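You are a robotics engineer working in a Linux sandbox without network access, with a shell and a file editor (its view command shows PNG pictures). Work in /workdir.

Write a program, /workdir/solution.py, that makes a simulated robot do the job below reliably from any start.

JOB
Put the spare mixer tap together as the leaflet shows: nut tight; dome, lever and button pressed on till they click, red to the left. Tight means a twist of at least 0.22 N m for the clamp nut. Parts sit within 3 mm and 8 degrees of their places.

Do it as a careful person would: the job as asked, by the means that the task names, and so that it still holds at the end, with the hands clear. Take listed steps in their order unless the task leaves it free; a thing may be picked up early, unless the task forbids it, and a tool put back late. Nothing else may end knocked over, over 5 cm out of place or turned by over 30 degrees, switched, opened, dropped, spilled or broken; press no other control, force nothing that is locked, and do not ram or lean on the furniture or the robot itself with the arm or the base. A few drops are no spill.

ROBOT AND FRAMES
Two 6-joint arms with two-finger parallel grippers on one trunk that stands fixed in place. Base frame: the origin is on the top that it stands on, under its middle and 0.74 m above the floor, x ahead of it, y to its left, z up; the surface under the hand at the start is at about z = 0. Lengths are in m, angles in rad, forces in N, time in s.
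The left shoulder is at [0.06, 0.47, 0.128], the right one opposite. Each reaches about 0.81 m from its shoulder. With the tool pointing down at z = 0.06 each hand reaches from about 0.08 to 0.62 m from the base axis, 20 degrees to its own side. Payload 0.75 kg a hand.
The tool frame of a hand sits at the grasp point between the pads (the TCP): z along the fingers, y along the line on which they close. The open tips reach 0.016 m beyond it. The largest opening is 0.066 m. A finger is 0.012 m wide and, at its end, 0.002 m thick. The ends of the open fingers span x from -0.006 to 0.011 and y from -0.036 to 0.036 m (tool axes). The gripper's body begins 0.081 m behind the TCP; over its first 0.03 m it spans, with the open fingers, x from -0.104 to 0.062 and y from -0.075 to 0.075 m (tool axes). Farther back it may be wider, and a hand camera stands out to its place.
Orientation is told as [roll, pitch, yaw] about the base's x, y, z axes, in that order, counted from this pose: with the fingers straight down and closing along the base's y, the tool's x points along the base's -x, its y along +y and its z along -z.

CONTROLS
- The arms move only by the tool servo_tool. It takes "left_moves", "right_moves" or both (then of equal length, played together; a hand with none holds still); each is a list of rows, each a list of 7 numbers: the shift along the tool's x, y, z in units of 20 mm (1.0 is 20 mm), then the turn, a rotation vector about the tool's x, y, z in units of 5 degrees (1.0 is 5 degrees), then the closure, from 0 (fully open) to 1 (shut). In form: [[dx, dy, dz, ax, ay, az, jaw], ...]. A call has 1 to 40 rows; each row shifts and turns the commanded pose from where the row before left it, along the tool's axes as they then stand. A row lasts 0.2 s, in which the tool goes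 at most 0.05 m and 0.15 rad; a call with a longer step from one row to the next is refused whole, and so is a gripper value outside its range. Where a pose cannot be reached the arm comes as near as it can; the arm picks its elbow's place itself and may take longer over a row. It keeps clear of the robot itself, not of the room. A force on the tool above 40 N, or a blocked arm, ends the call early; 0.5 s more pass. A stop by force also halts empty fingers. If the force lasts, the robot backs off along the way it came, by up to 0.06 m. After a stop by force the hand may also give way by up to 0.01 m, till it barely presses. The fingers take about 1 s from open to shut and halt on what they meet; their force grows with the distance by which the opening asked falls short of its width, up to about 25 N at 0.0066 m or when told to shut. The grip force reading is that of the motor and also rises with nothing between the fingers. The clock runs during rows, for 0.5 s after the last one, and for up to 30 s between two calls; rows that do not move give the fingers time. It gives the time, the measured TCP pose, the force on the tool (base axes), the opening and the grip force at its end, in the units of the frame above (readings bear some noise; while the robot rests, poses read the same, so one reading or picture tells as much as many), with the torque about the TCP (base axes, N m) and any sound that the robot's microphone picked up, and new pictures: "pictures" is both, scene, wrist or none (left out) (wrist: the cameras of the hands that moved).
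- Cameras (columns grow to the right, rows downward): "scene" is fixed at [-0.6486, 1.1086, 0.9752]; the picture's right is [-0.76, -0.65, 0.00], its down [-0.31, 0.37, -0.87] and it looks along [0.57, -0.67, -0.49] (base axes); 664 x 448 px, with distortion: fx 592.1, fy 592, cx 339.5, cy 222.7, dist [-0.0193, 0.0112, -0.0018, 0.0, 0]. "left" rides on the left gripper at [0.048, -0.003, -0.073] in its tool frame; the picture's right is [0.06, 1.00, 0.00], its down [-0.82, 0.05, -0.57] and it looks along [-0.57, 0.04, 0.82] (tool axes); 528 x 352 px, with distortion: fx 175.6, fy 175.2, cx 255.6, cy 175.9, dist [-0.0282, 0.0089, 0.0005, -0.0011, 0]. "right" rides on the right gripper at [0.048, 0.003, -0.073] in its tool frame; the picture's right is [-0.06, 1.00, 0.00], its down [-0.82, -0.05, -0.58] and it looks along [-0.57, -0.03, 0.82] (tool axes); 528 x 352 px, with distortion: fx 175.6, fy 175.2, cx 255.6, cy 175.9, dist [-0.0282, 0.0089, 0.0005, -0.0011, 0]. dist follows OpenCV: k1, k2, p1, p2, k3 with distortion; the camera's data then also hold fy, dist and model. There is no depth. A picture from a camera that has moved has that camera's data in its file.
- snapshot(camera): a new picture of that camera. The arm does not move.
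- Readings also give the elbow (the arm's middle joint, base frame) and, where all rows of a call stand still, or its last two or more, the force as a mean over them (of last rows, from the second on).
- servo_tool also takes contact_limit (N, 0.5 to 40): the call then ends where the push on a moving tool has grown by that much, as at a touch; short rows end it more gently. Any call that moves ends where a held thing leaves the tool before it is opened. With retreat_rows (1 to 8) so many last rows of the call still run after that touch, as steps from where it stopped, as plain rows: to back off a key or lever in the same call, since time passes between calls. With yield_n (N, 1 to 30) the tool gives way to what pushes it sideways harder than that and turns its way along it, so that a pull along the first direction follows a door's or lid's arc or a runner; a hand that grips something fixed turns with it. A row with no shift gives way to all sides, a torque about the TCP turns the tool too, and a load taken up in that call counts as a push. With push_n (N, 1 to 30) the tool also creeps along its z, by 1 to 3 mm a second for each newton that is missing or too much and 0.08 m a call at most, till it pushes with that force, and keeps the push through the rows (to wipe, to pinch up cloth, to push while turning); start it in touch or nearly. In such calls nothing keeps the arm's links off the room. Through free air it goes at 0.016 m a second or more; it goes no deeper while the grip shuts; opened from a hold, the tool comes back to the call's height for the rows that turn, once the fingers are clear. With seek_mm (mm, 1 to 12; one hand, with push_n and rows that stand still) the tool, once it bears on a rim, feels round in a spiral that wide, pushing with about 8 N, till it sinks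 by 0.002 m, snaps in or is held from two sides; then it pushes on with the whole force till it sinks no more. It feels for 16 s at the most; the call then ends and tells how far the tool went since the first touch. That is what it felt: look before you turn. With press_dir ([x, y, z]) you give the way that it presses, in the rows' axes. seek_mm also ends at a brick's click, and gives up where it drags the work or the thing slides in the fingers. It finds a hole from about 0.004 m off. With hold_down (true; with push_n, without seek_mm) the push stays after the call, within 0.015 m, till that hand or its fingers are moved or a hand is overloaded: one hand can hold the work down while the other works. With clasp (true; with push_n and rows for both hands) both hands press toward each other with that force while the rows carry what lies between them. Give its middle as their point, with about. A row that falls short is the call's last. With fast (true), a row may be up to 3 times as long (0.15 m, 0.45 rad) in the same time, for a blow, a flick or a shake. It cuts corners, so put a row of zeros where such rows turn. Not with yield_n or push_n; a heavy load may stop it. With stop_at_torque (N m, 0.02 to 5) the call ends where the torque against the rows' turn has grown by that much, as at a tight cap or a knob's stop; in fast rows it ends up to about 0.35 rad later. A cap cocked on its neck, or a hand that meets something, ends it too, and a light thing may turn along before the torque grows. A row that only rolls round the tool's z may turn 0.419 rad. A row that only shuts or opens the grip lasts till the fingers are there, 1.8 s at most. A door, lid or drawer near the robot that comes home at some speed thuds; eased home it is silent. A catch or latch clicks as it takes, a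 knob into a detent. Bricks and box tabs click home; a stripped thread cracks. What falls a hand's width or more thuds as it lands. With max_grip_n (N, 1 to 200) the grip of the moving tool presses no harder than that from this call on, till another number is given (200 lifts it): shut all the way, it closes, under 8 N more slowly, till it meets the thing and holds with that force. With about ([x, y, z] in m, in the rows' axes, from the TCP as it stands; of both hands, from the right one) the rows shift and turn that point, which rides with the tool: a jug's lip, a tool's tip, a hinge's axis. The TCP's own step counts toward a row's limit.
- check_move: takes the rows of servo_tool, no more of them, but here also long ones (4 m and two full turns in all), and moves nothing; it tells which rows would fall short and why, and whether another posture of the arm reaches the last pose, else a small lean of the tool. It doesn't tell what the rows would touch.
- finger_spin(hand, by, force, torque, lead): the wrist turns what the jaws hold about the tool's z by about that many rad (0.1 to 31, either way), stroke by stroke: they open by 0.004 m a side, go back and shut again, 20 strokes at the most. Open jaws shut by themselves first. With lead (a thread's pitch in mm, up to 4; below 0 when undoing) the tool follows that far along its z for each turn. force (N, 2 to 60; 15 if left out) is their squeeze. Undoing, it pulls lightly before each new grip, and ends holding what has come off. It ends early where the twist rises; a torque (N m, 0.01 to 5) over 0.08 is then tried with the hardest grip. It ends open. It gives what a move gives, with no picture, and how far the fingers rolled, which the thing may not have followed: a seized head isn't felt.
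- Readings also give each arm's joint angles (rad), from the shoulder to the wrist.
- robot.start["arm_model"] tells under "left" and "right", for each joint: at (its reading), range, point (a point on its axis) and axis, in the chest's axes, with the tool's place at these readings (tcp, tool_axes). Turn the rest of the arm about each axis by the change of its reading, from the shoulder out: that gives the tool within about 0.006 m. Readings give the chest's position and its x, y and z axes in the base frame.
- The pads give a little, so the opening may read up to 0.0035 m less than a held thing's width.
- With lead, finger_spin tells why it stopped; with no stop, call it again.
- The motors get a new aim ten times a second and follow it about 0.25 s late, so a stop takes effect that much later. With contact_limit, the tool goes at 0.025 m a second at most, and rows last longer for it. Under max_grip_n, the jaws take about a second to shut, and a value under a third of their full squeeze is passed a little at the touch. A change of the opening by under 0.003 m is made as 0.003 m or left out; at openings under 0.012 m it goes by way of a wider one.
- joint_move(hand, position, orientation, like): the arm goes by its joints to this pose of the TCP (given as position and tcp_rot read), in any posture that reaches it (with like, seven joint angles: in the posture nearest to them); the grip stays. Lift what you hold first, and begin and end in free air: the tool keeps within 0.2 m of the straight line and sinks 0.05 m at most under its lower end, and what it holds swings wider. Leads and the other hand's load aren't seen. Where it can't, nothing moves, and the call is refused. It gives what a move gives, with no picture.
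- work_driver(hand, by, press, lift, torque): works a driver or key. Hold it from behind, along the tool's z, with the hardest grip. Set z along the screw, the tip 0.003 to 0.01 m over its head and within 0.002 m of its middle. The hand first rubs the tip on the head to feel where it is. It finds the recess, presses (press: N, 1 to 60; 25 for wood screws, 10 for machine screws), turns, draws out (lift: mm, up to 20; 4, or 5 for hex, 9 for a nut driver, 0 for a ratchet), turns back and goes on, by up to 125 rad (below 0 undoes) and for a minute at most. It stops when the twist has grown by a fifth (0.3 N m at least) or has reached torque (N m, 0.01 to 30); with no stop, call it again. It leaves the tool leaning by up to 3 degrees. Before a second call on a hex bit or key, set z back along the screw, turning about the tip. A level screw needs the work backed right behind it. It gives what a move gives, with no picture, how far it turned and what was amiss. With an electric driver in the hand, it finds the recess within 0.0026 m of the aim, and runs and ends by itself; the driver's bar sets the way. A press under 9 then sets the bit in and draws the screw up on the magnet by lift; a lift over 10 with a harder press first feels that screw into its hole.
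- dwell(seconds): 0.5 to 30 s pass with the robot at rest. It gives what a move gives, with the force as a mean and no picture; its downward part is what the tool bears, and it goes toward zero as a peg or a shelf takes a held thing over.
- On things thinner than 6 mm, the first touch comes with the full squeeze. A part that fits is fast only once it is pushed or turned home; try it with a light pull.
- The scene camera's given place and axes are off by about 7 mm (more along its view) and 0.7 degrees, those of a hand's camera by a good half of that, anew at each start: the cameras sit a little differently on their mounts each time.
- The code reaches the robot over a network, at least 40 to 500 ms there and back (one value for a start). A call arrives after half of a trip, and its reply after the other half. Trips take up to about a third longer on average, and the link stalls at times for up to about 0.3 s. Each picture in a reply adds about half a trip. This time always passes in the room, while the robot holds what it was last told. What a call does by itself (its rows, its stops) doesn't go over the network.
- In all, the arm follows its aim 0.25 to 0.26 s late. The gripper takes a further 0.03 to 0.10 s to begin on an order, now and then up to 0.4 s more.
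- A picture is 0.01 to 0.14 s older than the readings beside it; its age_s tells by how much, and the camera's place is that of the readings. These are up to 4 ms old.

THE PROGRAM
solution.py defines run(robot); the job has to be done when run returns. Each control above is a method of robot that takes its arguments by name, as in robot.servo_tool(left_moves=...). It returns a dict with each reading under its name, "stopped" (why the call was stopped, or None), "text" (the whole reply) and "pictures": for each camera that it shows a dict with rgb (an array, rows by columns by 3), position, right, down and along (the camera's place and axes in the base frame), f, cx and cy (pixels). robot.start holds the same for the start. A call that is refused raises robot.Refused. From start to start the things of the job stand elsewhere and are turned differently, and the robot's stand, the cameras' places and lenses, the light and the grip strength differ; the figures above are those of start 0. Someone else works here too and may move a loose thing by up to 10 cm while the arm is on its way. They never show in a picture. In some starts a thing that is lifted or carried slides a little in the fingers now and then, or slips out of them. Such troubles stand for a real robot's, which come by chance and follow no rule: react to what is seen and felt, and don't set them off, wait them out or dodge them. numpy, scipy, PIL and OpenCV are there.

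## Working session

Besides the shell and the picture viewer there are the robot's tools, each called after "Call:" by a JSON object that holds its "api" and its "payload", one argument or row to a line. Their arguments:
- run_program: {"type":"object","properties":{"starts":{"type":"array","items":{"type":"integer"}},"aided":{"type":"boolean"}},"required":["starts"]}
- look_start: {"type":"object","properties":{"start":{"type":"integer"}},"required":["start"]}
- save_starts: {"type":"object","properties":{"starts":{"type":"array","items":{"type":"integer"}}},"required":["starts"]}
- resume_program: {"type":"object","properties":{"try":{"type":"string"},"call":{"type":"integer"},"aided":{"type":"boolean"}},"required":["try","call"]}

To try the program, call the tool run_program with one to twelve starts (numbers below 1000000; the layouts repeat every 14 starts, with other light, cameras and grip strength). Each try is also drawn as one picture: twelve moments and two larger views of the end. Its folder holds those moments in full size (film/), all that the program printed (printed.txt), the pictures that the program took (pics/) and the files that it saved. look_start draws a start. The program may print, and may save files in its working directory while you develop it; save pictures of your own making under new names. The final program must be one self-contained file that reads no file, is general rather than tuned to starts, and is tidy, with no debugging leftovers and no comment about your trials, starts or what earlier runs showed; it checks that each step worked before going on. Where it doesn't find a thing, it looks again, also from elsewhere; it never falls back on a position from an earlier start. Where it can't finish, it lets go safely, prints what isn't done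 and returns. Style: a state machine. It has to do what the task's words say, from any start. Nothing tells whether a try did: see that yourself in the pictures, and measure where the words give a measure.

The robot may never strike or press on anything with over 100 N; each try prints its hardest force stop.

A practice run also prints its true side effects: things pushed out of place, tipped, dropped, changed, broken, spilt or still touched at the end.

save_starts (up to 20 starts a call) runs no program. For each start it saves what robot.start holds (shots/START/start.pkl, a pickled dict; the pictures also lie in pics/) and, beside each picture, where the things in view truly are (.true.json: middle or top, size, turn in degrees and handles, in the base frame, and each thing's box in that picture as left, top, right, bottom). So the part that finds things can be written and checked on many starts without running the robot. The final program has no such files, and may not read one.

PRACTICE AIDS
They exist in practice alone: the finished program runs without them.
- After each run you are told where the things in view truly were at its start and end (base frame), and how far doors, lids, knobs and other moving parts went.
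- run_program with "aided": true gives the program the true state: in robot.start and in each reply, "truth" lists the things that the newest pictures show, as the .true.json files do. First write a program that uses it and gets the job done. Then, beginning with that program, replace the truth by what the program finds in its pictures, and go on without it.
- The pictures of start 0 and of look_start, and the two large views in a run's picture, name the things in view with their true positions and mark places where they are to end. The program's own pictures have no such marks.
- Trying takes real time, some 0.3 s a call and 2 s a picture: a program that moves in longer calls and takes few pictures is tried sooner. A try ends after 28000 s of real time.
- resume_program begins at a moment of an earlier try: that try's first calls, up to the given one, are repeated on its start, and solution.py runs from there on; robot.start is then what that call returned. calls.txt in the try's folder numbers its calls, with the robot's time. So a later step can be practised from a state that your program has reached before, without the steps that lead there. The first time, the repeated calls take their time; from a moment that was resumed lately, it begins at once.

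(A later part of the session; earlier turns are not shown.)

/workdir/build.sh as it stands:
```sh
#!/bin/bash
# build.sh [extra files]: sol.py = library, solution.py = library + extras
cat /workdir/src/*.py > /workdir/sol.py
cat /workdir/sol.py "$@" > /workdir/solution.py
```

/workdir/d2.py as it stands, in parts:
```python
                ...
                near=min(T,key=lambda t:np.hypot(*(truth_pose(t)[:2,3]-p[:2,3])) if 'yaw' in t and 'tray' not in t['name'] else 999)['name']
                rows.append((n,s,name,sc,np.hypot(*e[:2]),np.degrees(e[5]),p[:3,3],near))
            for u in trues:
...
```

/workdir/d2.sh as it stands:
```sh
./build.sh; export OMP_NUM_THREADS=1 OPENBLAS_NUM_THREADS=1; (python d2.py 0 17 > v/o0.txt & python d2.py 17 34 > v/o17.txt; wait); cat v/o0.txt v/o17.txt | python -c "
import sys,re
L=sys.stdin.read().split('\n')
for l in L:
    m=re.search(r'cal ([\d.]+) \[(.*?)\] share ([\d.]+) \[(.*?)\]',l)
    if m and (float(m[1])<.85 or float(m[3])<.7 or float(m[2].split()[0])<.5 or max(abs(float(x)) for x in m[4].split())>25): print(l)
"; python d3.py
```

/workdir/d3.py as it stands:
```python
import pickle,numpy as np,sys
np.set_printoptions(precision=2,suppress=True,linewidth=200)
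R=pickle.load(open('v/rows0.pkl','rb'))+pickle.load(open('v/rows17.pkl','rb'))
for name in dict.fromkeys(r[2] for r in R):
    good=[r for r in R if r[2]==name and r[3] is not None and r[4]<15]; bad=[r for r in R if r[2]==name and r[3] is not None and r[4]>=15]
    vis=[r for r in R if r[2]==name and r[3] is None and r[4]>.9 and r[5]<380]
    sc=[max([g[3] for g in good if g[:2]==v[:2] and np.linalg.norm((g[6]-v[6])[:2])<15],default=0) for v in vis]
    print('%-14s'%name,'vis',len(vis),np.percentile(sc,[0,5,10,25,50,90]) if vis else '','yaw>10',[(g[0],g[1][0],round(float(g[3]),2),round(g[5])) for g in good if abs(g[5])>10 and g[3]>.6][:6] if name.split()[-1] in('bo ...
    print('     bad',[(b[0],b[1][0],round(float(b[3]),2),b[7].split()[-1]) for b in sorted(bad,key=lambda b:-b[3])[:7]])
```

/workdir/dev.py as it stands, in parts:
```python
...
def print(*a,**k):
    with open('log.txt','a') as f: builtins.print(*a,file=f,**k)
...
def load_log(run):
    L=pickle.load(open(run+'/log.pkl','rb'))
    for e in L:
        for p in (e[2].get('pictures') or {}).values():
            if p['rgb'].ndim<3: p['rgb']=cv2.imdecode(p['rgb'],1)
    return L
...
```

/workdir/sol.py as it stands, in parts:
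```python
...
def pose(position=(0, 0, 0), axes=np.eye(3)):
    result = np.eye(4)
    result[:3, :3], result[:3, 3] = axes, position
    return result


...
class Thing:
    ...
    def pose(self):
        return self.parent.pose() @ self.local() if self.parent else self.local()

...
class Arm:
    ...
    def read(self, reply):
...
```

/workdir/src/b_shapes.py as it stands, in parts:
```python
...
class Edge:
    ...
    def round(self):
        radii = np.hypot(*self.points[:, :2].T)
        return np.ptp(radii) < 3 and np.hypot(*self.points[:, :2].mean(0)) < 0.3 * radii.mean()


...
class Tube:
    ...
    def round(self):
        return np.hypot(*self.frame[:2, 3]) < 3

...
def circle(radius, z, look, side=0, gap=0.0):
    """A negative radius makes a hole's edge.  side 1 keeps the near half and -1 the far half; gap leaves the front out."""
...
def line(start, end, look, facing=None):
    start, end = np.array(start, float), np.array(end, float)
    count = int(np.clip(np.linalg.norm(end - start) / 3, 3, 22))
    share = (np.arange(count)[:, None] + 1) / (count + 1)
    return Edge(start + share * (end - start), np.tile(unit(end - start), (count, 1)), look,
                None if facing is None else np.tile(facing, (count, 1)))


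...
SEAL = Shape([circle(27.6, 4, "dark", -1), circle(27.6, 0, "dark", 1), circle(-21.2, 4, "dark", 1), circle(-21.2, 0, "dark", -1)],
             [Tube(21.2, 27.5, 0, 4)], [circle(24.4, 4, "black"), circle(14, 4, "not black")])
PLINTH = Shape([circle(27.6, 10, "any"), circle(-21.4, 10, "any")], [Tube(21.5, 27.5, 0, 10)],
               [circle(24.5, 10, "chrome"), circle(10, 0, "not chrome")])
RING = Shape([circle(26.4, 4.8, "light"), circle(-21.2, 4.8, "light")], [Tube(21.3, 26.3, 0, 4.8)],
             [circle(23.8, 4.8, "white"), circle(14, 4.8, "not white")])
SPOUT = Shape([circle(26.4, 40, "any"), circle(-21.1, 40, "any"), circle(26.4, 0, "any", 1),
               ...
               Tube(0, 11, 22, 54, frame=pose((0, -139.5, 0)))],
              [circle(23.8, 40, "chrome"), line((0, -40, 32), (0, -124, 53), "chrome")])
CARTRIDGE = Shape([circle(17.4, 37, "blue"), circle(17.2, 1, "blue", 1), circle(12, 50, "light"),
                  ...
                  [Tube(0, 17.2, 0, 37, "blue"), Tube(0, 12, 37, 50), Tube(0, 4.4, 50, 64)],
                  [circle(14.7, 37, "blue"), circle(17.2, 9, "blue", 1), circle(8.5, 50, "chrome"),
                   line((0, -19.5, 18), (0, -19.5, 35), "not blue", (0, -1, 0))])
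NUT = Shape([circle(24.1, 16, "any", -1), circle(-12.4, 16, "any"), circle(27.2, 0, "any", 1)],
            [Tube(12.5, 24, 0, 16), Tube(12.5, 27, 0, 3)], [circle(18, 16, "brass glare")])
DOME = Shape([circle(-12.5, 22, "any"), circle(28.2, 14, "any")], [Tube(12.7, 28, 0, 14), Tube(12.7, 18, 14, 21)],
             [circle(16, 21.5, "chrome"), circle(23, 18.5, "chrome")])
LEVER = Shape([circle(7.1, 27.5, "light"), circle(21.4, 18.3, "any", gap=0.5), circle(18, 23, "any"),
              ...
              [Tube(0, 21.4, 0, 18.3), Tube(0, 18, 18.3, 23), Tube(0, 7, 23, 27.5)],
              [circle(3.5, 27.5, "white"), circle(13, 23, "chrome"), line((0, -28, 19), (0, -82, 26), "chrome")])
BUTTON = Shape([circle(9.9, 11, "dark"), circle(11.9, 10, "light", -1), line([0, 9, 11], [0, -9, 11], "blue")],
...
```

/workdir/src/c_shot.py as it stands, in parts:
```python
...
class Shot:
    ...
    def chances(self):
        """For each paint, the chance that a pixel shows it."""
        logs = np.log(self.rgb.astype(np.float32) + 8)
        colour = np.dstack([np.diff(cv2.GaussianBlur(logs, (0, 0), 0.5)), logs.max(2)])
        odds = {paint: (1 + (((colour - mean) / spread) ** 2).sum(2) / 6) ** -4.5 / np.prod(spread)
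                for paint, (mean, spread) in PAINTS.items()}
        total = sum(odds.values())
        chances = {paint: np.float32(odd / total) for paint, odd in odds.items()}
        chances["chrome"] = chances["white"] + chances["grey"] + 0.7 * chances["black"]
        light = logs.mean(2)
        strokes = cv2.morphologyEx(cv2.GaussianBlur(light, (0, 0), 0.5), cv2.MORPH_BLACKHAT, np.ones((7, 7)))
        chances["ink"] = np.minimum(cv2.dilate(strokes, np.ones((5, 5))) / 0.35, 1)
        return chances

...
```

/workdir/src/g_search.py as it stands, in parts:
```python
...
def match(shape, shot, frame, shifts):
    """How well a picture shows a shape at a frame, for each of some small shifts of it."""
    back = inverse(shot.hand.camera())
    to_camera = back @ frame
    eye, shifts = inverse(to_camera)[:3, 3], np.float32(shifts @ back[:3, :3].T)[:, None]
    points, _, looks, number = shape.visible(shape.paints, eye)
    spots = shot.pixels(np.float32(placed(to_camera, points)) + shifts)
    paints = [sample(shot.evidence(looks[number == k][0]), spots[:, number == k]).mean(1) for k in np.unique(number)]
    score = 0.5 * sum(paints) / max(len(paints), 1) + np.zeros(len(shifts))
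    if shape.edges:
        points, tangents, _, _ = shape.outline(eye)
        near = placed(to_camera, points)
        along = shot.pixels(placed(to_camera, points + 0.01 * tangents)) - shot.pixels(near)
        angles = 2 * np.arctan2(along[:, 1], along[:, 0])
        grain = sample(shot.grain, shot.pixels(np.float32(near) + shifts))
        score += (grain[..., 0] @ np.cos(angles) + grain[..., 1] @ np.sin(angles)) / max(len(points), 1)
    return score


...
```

```bash
cd /workdir && python - <<'E'
s=open('src/c_shot.py').read()
s=s.replace('''chances["chrome"] = chances["white"] + chances["grey"] + 0.7 * chances["black"]''','''chances["chrome"] = chances["grey"] + 0.7 * (chances["white"] + chances["black"])''')
open('src/c_shot.py','w').write(s)
s=open('src/b_shapes.py').read()
s=s.replace('[circle(24.4, 4, "black"), circle(14, 4, "not black")]','[circle(24.4, 4, "black"), circle(14, 4, "green wood")]')
s=s.replace('[circle(24.5, 10, "chrome"), circle(10, 0, "not chrome")]','[circle(24.5, 10, "chrome"), circle(10, 0, "yellow brass wood")]')
s=s.replace('circle(14, 4.8, "not white")','circle(14, 4.8, "green wood")')
s=s.replace('[circle(23.8, 40, "chrome"), line(','[circle(23.8, 40, "chrome"), circle(38, 0, "not grey white"), line(')
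s=s.replace('''circle(17.2, 9, "blue", 1), circle(8.5, 50, "chrome"),
                   line((0, -19.5, 18), (0, -19.5, 35), "not blue", (0, -1, 0))]''','''circle(17.2, 9, "blue", 1), circle(8.5, 50, "grey white"),
                   line((0, -19.5, 18), (0, -19.5, 35), "grey white", (0, -1, 0))]''')
s=s.replace('[circle(18, 16, "brass glare")]','[circle(18, 16, "brass glare yellow"), circle(33, 0, "yellow green wood")]')
s=s.replace('[circle(16, 21.5, "chrome"), circle(23, 18.5, "chrome")]','[circle(16, 21.5, "chrome"), circle(23, 18.5, "chrome"), circle(36, 0, "not grey white")]')
s=s.replace('[circle(3.5, 27.5, "white"), circle(13, 23, "chrome"), line(','[circle(3.5, 27.5, "white"), circle(13, 23, "chrome"), circle(34, 0, "not grey white"),\n               line(')
open('src/b_shapes.py','w').write(s)
s=open('src/g_search.py').read()
s=s.replace("0.5 * sum(paints) / max(len(paints), 1)","0.5 * sum(paints) / len(shape.paints)")
open('src/g_search.py','w').write(s)
s=open('d2.py').read()
s=s.replace("rows.append((n,s,name,sc,np.hypot(*e[:2]),","rows.append((n,s,name,sc,np.hypot(*e[:2])*(1 if abs(p[1,3]-tr.pose()[1,3])<160 else .4),")
open('d2.py','w').write(s)
E
sed -i 's/if abs(g\[5\])>10 and g\[3\]>.6/if abs(g[5])>20 and g[3]>.8/' d3.py; cat >> d3.py <<'E'
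    print('     low',[(v[0],v[1][0],round(float(s),2)) for v,s in sorted(zip(vis,sc),key=lambda x:x[1])[:5]])
E
bash d2.sh
```

```text
   6.0s10 l cal 1.00 [0.79 0.56] share 0.68 [-9.  5.] 3.0 0.6s
   5.7s30 left cal 0.0 [0] share 0 [0]
tap body       vis 29 [0.89 0.91 0.96 1.01 1.08 1.19] yaw>10 []
     bad [(5, 'l', 0.69, 'body'), (8, 'r', 0.66, 'body'), (26, 'r', 0.55, 'body'), (23, 'l', 0.55, 'body'), (30, 'r', 0.53, 'body'), (3, 'r', 0.51, 'body'), (4, 'r', 0.5, 'body')]
     low [(7, 'l', 0.89), (12, 'l', 0.9), (29, 'l', 0.93), (0, 'l', 0.96), (6, 'r', 0.99)]
base seal      vis 12 [1.16 1.16 1.16 1.22 1.28 1.38] yaw>10 
     bad [(5, 'l', 0.91, 'ring'), (27, 'l', 0.9, 'ring'), (12, 'l', 0.9, 'ring'), (28, 'l', 0.9, 'ring'), (28, 'l', 0.9, 'ring'), (12, 'l', 0.9, 'ring'), (20, 'l', 0.9, 'ring')]
     low [(19, 'l', 1.16), (6, 'l', 1.16), (22, 'l', 1.21), (1, 'l', 1.22), (8, 'l', 1.24)]
chrome plinth  vis 15 [0.96 1.02 1.04 1.2  1.23 1.25] yaw>10 
     bad [(24, 'l', 0.82, 'leaflet'), (8, 'l', 0.81, 'seal'), (6, 'l', 0.81, 'seal'), (5, 'l', 0.8, 'ring'), (13, 'l', 0.8, 'ring'), (22, 'l', 0.8, 'seal'), (33, 'l', 0.8, 'ring')]
     low [(19, 'r', 0.96), (7, 'r', 1.04), (26, 'r', 1.04), (3, 'r', 1.2), (12, 'r', 1.21)]
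bearing ring   vis 58 [1.14 1.22 1.23 1.26 1.33 1.37] yaw>10 
     bad [(12, 'l', 0.92, 'seal'), (27, 'l', 0.91, 'seal'), (20, 'l', 0.9, 'seal'), (33, 'l', 0.87, 'seal'), (20, 'r', 0.86, 'seal'), (5, 'l', 0.86, 'seal'), (9, 'l', 0.86, 'seal')]
     low [(25, 'l', 1.14), (22, 'l', 1.17), (17, 'l', 1.21), (22, 'l', 1.22), (6, 'l', 1.22)]
swivel spout   vis 1 [0.95 0.95 0.95 0.95 0.95 0.95] yaw>10 []
     bad [(21, 'r', 0.75, 'plinth'), (13, 'l', 0.74, 'ring'), (28, 'l', 0.73, 'ring'), (13, 'l', 0.73, 'ring'), (8, 'l', 0.73, 'seal'), (9, 'l', 0.73, 'seal'), (6, 'r', 0.72, 'seal')]
     low [(4, 'l', 0.95)]
tap cartridge  vis 6 [0.76 0.78 0.81 0.86 0.89 0.91] yaw>10 [(1, 'r', 0.83, -103), (8, 'r', 0.89, -100), (13, 'r', 0.85, -87), (19, 'r', 0.83, -97), (25, 'r', 0.92, -81), (33, 'r', 0.9, -79)]
     bad [(19, 'l', 0.53, 'dome'), (12, 'l', 0.51, 'leaflet'), (33, 'r', 0.46, 'lever')]
     low [(16, 'r', 0.76), (13, 'r', 0.85), (4, 'r', 0.89), (8, 'r', 0.89), (33, 'r', 0.9)]
clamp nut      vis 34 [1.01 1.02 1.08 1.21 1.24 1.29] yaw>10 
     bad [(6, 'r', 1.17, 'plinth'), (0, 'r', 1.16, 'plinth'), (28, 'r', 1.13, 'plinth'), (29, 'r', 1.12, 'plinth'), (24, 'r', 1.08, 'plinth'), (15, 'r', 1.08, 'plinth'), (25, 'r', 1.04, 'body')]
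     low [(25, 'r', 1.01), (19, 'r', 1.02), (11, 'r', 1.02), (18, 'r', 1.04), (32, 'r', 1.16)]
chrome dome    vis 29 [0.8  0.83 0.86 0.93 0.98 1.03] yaw>10 
     bad [(25, 'r', 0.89, 'nut'), (21, 'r', 0.89, 'plinth'), (14, 'r', 0.88, 'plinth'), (28, 'r', 0.86, 'plinth'), (20, 'r', 0.85, 'plinth'), (6, 'r', 0.85, 'plinth'), (0, 'r', 0.85, 'plinth')]
     low [(17, 'r', 0.8), (15, 'r', 0.81), (28, 'r', 0.85), (29, 'r', 0.86), (30, 'r', 0.9)]
tap lever      vis 23 [0.95 0.96 1.01 1.06 1.16 1.23] yaw>10 []
     bad [(13, 'l', 0.72, 'button'), (15, 'r', 0.72, 'dome'), (20, 'r', 0.7, 'dome'), (27, 'r', 0.7, 'cartridge'), (10, 'r', 0.69, 'dome'), (12, 'r', 0.69, 'dome'), (31, 'r', 0.69, 'dome')]
     low [(30, 'r', 0.95), (32, 'r', 0.95), (11, 'r', 1.01), (15, 'r', 1.03), (24, 'r', 1.03)]
index button   vis 9 [1.06 1.11 1.15 1.2  1.29 1.36] yaw>10 []
     bad [(14, 'l', 0.8, 'leaflet'), (21, 'l', 0.77, 'leaflet'), (22, 'l', 0.74, 'leaflet'), (15, 'l', 0.71, 'leaflet'), (11, 'l', 0.7, 'leaflet'), (19, 'l', 0.68, 'leaflet'), (31, 'l', 0.67, 'leaflet')]
     low [(23, 'l', 1.06), (1, 'l', 1.18), (3, 'l', 1.2), (12, 'l', 1.26), (26, 'l', 1.29)]
```

```bash
cd /workdir && sed -i 's/circle(18, 16, "brass glare yellow"), /circle(16, 16, "brass glare yellow"), circle(22, 16, "brass glare yellow"), /' src/b_shapes.py && ./build.sh && python - <<'E'
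from sol import *
exec(open('dev.py').read())
ims=[]
def crop(p,c,r): 
    im=cv2.copyMakeBorder(p['rgb'][...,::-1].copy(),60,60,60,60,0); return cv2.resize(im[c[1]+60-r:c[1]+60+r,c[0]+60-r:c[0]+60+r],(320,320),interpolation=cv2.INTER_CUBIC)
import json
for n in (8,25,33,13):
    st=pickle.load(open(f'shots/{n}/start.pkl','rb')); j=json.load(open(f'shots/{n}/pics/000_right.true.json')); j=j if isinstance(j,list) else j['things']
    t=[t for t in j if t['name']=='tap cartridge'][0]; b=[v for k,v in t.items() if 'box' in k][0]; ims.append(crop(st['pictures']['right'],((b[0]+b[2])//2,(b[1]+b[3])//2),30))
for run,ids in (('049_start1',(225,227,229)),('049_start3',None)):
    L=load_log('runs/'+run)
    if ids is None:
        l=open('runs/'+run+'/log.txt').read().split('pick tap cartridge')[1].split('\n'); ids=[int(x.split()[0]) for x in l if 'look r' in x][:3]
    for i in ids: ims.append(crop(L[i][2]['pictures']['right'],(262,100),60))
cv2.imwrite('v/a.png',np.vstack([np.hstack(ims[:5]),np.hstack(ims[5:])]))
E
```

```text
(no output)
```

View /workdir/v/a.png

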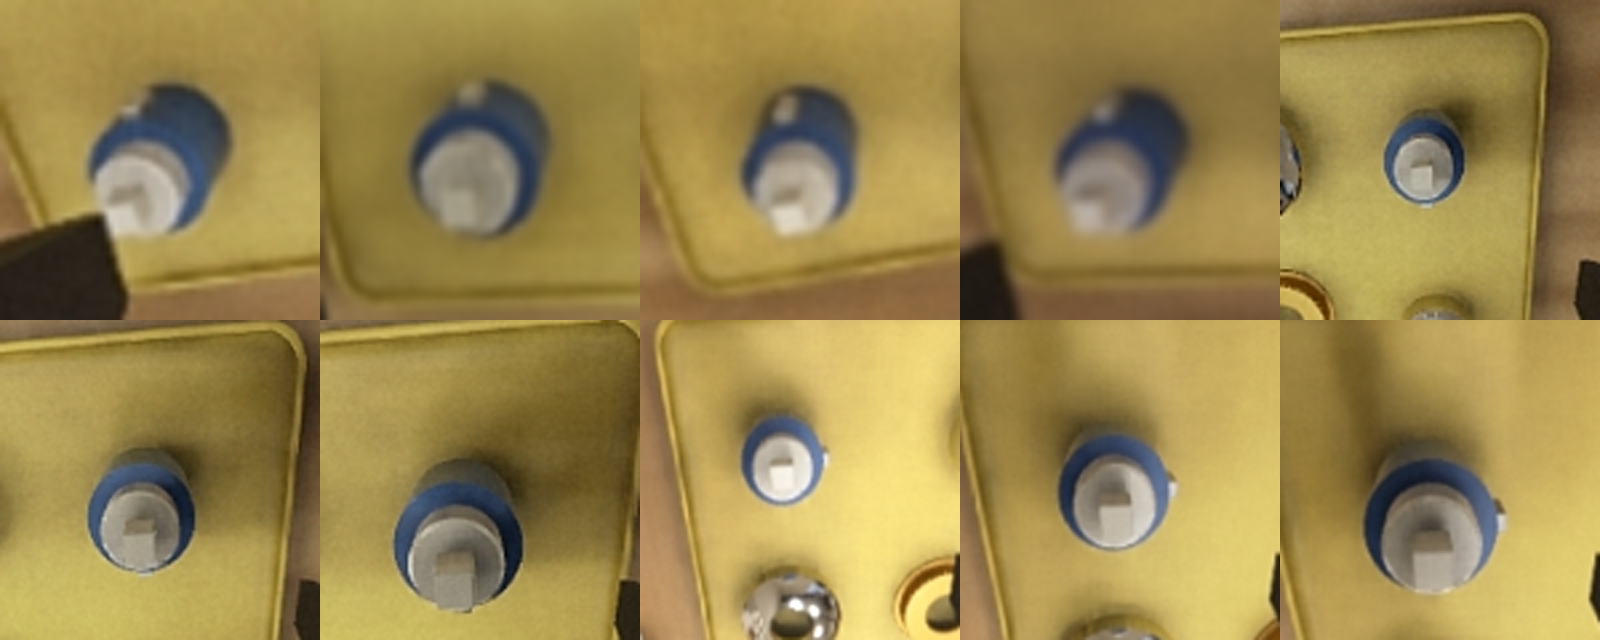

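```bash
cd /workdir && ls && wc -l src/*.py && cat src/a_geom.py src/b_shapes.py
```

```text
a2.py
an1.py
ba1.py
ba2.py
base.py
build.sh
crop.py
d1.py
d2.py
d2.sh
d3.py
dev.py
e1.py
e2.py
e3.py
ef.py
em.py
fing.py
fitp.py
kin.py
kp.py
lagp.py
mk.sh
mont.py
ov.py
pics
plot.py
r1.py
rawpic.py
runs
shots
sol.py
solution.py
src
start0
sysid.py
t1.py
t2.py
t3.py
t4.py
v
x1.py
x2.py
x3.py
x4.py
y.py
y038.py
   97 src/a_geom.py
  177 src/b_shapes.py
  141 src/c_shot.py
   91 src/d_belief.py
  133 src/e_hand.py
  112 src/e_move.py
  106 src/f_track.py
   69 src/g_search.py
  926 total
"""Puts the spare mixer tap together.

The hand cameras follow the outlines of the parts.  One Kalman filter holds where the parts are and how far
each arm truly is from its readings, and all moves are planned in these true places.  A state machine takes
part after part through: find, pick, line up, put on, fasten, check.

Lengths are in mm and angles in rad; poses are 4 x 4 matrices.  In a part's own frame z is up, the origin
is the middle of its foot, and the front of the tap lies toward -y.
"""
from dataclasses import dataclass, field, replace
from enum import Enum, auto
from functools import cached_property

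import cv2
import numpy as np
from scipy.spatial.transform import Rotation


# ---------------------------------------------------------------- geometry

UP = np.array([0.0, 0.0, 1.0])
FINGERS_DOWN = np.diag([-1.0, 1.0, -1.0])


def rotation(vector):
    return cv2.Rodrigues(np.array(vector, float))[0]


def rotation_vector(matrix):
    return Rotation.from_matrix(matrix).as_rotvec()


def pose(position=(0, 0, 0), axes=np.eye(3)):
    result = np.eye(4)
    result[:3, :3], result[:3, 3] = axes, position
    return result


def turned(yaw):
    return pose(axes=rotation(UP * yaw))


def raised(frame, height):
    return pose(UP * height) @ frame


def nudge(step):
    """The pose of a small shift and turn, given as six numbers."""
    return pose(step[:3], rotation(step[3:]))


def difference(goal, frame):
    """The shift and turn, in base axes, that lead from a frame to a goal."""
    return np.r_[goal[:3, 3] - frame[:3, 3], rotation_vector(goal[:3, :3] @ frame[:3, :3].T)]


def inverse(frame):
    return pose(-frame[:3, :3].T @ frame[:3, 3], frame[:3, :3].T)


def placed(frame, points):
    return np.asarray(points, float) @ frame[:3, :3].T + frame[:3, 3]


def twist_map(frame):
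    """Maps a nudge of a frame to a twist about the base's origin."""
    result = np.zeros((6, 6))
    result[:3, :3] = result[3:, 3:] = frame[:3, :3]
    result[:3, 3:] = np.cross(frame[:3, 3], frame[:3, :3].T).T
    return result


def yaw_of(frame):
    return np.arctan2(frame[1, 0] - frame[0, 1], frame[0, 0] + frame[1, 1])


def tilt_of(frame):
    return np.arccos(np.clip(frame[2, 2], -1, 1))


def wrap(angle):
    return (angle + np.pi) % (2 * np.pi) - np.pi


def heading(yaw):
    return np.array([np.cos(yaw), np.sin(yaw), 0.0])


def unit(vectors):
    return vectors / (np.linalg.norm(vectors, axis=-1, keepdims=True) + 1e-12)


def tool_axes(yaw, lean):
    """Fingers down, leaning their tips toward the heading yaw and closing across it."""
    return rotation(UP * yaw) @ rotation([0, -lean, 0]) @ FINGERS_DOWN


# ---------------------------------------------------------------- shapes

@dataclass
class Edge:
    """Points on an edge or on a stroke of paint.  Seen from outside, the material lies to the left of the tangents."""
    points: np.ndarray
    tangents: np.ndarray
    look: str
    facing: np.ndarray = None       # if given, a point counts only where this vector is toward the eye

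    def moved(self, frame):
        turn = frame[:3, :3].T
        return Edge(placed(frame, self.points), self.tangents @ turn, self.look,
                    None if self.facing is None else self.facing @ turn)

    @property
    def round(self):
        radii = np.hypot(*self.points[:, :2].T)
        return np.ptp(radii) < 3 and np.hypot(*self.points[:, :2].mean(0)) < 0.3 * radii.mean()


@dataclass
class Tube:
    """A solid round its frame's z.  It hides what is behind it; with a look, its flanks are edges."""
    inner: float
    outer: float
    bottom: float
    top: float
    look: str = None
    frame: np.ndarray = field(default_factory=pose)

    def moved(self, frame):
        return replace(self, frame=frame @ self.frame)

    @property
    def round(self):
        return np.hypot(*self.frame[:2, 3]) < 3

    def flanks(self, eye):
        eye = placed(inverse(self.frame), eye)
        distance = np.hypot(eye[0], eye[1])
        if self.look is None or distance < self.outer + 2:
            return []
        toward, half = np.arctan2(eye[1], eye[0]), np.arccos(self.outer / distance)
        edges = []
        for side in (-1, 1):
            foot = self.outer * heading(toward + side * half)
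            ends = placed(self.frame, [foot + UP * self.bottom, foot + UP * self.top][::side])
            edges.append(line(*ends, self.look))
        return edges

    def hides(self, points, eye, margin):
        back = inverse(self.frame)
        points = placed(back, points)
        rays = placed(back, eye) - points + 1e-9
        a = (self.bottom - margin - points[:, 2]) / rays[:, 2]
        b = (self.top + margin - points[:, 2]) / rays[:, 2]
        enter, leave = np.maximum(np.minimum(a, b), 0), np.minimum(np.maximum(a, b), 1)
        nearest = np.clip(-(points[:, :2] * rays[:, :2]).sum(1) / (rays[:, :2] ** 2).sum(1), enter, leave)
        radii = [np.linalg.norm(points[:, :2] + t[:, None] * rays[:, :2], axis=1) for t in (nearest, enter, leave)]
        return (leave > enter) & (radii[0] < self.outer + margin) & (np.maximum(*radii[1:]) > self.inner - margin)


@dataclass
class Shape:
    edges: list
    tubes: list
    paints: list

    def __add__(self, other):
        return Shape(self.edges + other.edges, self.tubes + other.tubes, self.paints + other.paints)

    def moved(self, frame):
        return Shape(*([item.moved(frame) for item in items] for items in (self.edges, self.tubes, self.paints)))

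    def core(self):
        """What looks the same however the shape is turned."""
        return Shape(*([item for item in items if item.round] for items in (self.edges, self.tubes, self.paints)))

    def visible(self, edges, eye):
        """Points, tangents, looks and edge numbers of what an eye in the shape's frame can see of some edges."""
        points = np.vstack([edge.points for edge in edges])
        number = np.repeat(np.arange(len(edges)), [len(edge.points) for edge in edges])
        seen = np.concatenate([np.ones(len(edge.points), bool) if edge.facing is None
                               else (edge.facing * (eye - edge.points)).sum(1) > 0 for edge in edges])
        for tube in self.tubes:
            seen &= ~tube.hides(points, eye, -0.3)
        looks = np.array([edge.look for edge in edges])[number]
        return points[seen], np.vstack([edge.tangents for edge in edges])[seen], looks[seen], number[seen]

    def outline(self, eye):
        return self.visible(self.edges + [edge for tube in self.tubes for edge in tube.flanks(eye)], eye)


def circle(radius, z, look, side=0, gap=0.0):
    """A negative radius makes a hole's edge.  side 1 keeps the near half and -1 the far half; gap leaves the front out."""
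    count = int(np.clip(1.7 * abs(radius), 20, 44))
    angles = (np.arange(count) + 0.5) * 2 * np.pi / count
    angles = angles[np.abs(wrap(angles + np.pi / 2)) > gap]
    outward = np.c_[np.cos(angles), np.sin(angles), 0 * angles]
    return Edge(abs(radius) * outward + UP * z, np.sign(radius) * np.cross(UP, outward), look,
                side * outward if side else None)


def line(start, end, look, facing=None):
    start, end = np.array(start, float), np.array(end, float)
    count = int(np.clip(np.linalg.norm(end - start) / 3, 3, 22))
    share = (np.arange(count)[:, None] + 1) / (count + 1)
    return Edge(start + share * (end - start), np.tile(unit(end - start), (count, 1)), look,
                None if facing is None else np.tile(facing, (count, 1)))


def polyline(corners, look, facing=None):
    return [line(start, end, look, facing) for start, end in zip(corners, corners[1:])]


def rectangle(half_x, half_y, z, look, side=0, corner=0.0):
    edges = []
    for quarter in range(4):
        outward, along = heading(quarter * np.pi / 2), heading((quarter + 1) * np.pi / 2)
        out, half = (half_y, half_x - corner) if quarter % 2 else (half_x, half_y - corner)
        middle = out * outward + UP * z
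        edges.append(line(middle - half * along, middle + half * along, look, side * outward if side else None))
    return edges


def bar(radius, start, end, look=None):
    """A round bar that lies in the plane x = 0."""
    along = unit(np.subtract(end, start))
    axes = np.column_stack([[1, 0, 0], np.cross(along, [1, 0, 0]), along])
    return Tube(0, radius, 0, np.linalg.norm(np.subtract(end, start)), look, pose(start, axes))


def tray(paint):
    return Shape(rectangle(99.2, 139.2, 11, "hue", -1, 15) + rectangle(96.9, 136.9, 1.5, "hue", 1, 15), [],
                 [circle(90, TRAY_FLOOR, paint), circle(20, TRAY_FLOOR, paint),
                  *rectangle(91, 131, TRAY_FLOOR, paint), *rectangle(108, 148, 5, "not " + paint)])


TRAY_FLOOR, BOARD_TOP, BODY_TOP = 4.0, 30.0, 108.0

BODY = Shape([circle(20.8, 106.3, "any", -1, gap=0.25), circle(-18.05, BODY_TOP, "any", gap=0.25),
              circle(20.7, 31.2, "any"), circle(20.6, 55.5, "line"), circle(20.6, 83.6, "line"),
              line([3.5, -20.5, 88], [3.5, -20.5, 106], "any"), line([-3.5, -20.5, 88], [-3.5, -20.5, 106], "any"),
              *rectangle(89.7, 69.7, BOARD_TOP, "any")],
             [Tube(18.05, 20.7, BOARD_TOP, 106.5, "any")],
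             [circle(20.7, 45, "brass", 1), circle(20.7, 70, "brass", 1), circle(20.7, 95, "brass", 1),
              line([-32, -57, BOARD_TOP], [32, -57, BOARD_TOP], "ink")])
SEAL = Shape([circle(27.6, 4, "dark", -1), circle(27.6, 0, "dark", 1), circle(-21.2, 4, "dark", 1), circle(-21.2, 0, "dark", -1)],
             [Tube(21.2, 27.5, 0, 4)], [circle(24.4, 4, "black"), circle(14, 4, "green wood")])
PLINTH = Shape([circle(27.6, 10, "any"), circle(-21.4, 10, "any")], [Tube(21.5, 27.5, 0, 10)],
               [circle(24.5, 10, "chrome"), circle(10, 0, "yellow brass wood")])
RING = Shape([circle(26.4, 4.8, "light"), circle(-21.2, 4.8, "light")], [Tube(21.3, 26.3, 0, 4.8)],
             [circle(23.8, 4.8, "white"), circle(14, 4.8, "green wood")])
SPOUT = Shape([circle(26.4, 40, "any"), circle(-21.1, 40, "any"), circle(26.4, 0, "any", 1),
               circle(11.1, 54, "any").moved(pose((0, -139.5, 0)))],
              [Tube(21.1, 26.4, 0, 40, "any"), bar(7.4, (0, -32, 22.4), (0, -126, 45.7), "any"),
               Tube(0, 11, 22, 54, frame=pose((0, -139.5, 0)))],
              [circle(23.8, 40, "chrome"), circle(38, 0, "not grey white"), line((0, -40, 32), (0, -124, 53), "chrome")])
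CARTRIDGE = Shape([circle(17.4, 37, "blue"), circle(17.2, 1, "blue", 1), circle(12, 50, "light"),
                   circle(-12, 37, "blue", 1), *rectangle(4.4, 4.4, 64, "light"),
                   *polyline([(-2.8, -19.5, 36), (-2.8, -19.5, 17), (2.8, -19.5, 17), (2.8, -19.5, 36)], "light", (0, -1, 0))],
                  [Tube(0, 17.2, 0, 37, "blue"), Tube(0, 12, 37, 50), Tube(0, 4.4, 50, 64)],
                  [circle(14.7, 37, "blue"), circle(17.2, 9, "blue", 1), circle(8.5, 50, "grey white"),
                   line((0, -19.5, 18), (0, -19.5, 35), "grey white", (0, -1, 0))])
NUT = Shape([circle(24.1, 16, "any", -1), circle(-12.4, 16, "any"), circle(27.2, 0, "any", 1)],
            [Tube(12.5, 24, 0, 16), Tube(12.5, 27, 0, 3)], [circle(16, 16, "brass glare yellow"), circle(22, 16, "brass glare yellow"), circle(33, 0, "yellow green wood")])
DOME = Shape([circle(-12.5, 22, "any"), circle(28.2, 14, "any")], [Tube(12.7, 28, 0, 14), Tube(12.7, 18, 14, 21)],
             [circle(16, 21.5, "chrome"), circle(23, 18.5, "chrome"), circle(36, 0, "not grey white")])
LEVER = Shape([circle(7.1, 27.5, "light"), circle(21.4, 18.3, "any", gap=0.5), circle(18, 23, "any"),
               *polyline([(-7.7, -25, 18.5), (-7.7, -86, 26.8), (7.7, -86, 26.8), (7.7, -25, 18.5)], "any")],
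              [Tube(0, 21.4, 0, 18.3), Tube(0, 18, 18.3, 23), Tube(0, 7, 23, 27.5)],
              [circle(3.5, 27.5, "white"), circle(13, 23, "chrome"), circle(34, 0, "not grey white"),
               line((0, -28, 19), (0, -82, 26), "chrome")])
BUTTON = Shape([circle(9.9, 11, "dark"), circle(11.9, 10, "light", -1), line([0, 9, 11], [0, -9, 11], "blue")],
               [Tube(0, 11.9, 0, 10)],
               [circle(6, 11, "red blue"), line((-5, -7, 11), (-5, 7, 11), "red"), line((5, -7, 11), (5, 7, 11), "blue")])
```

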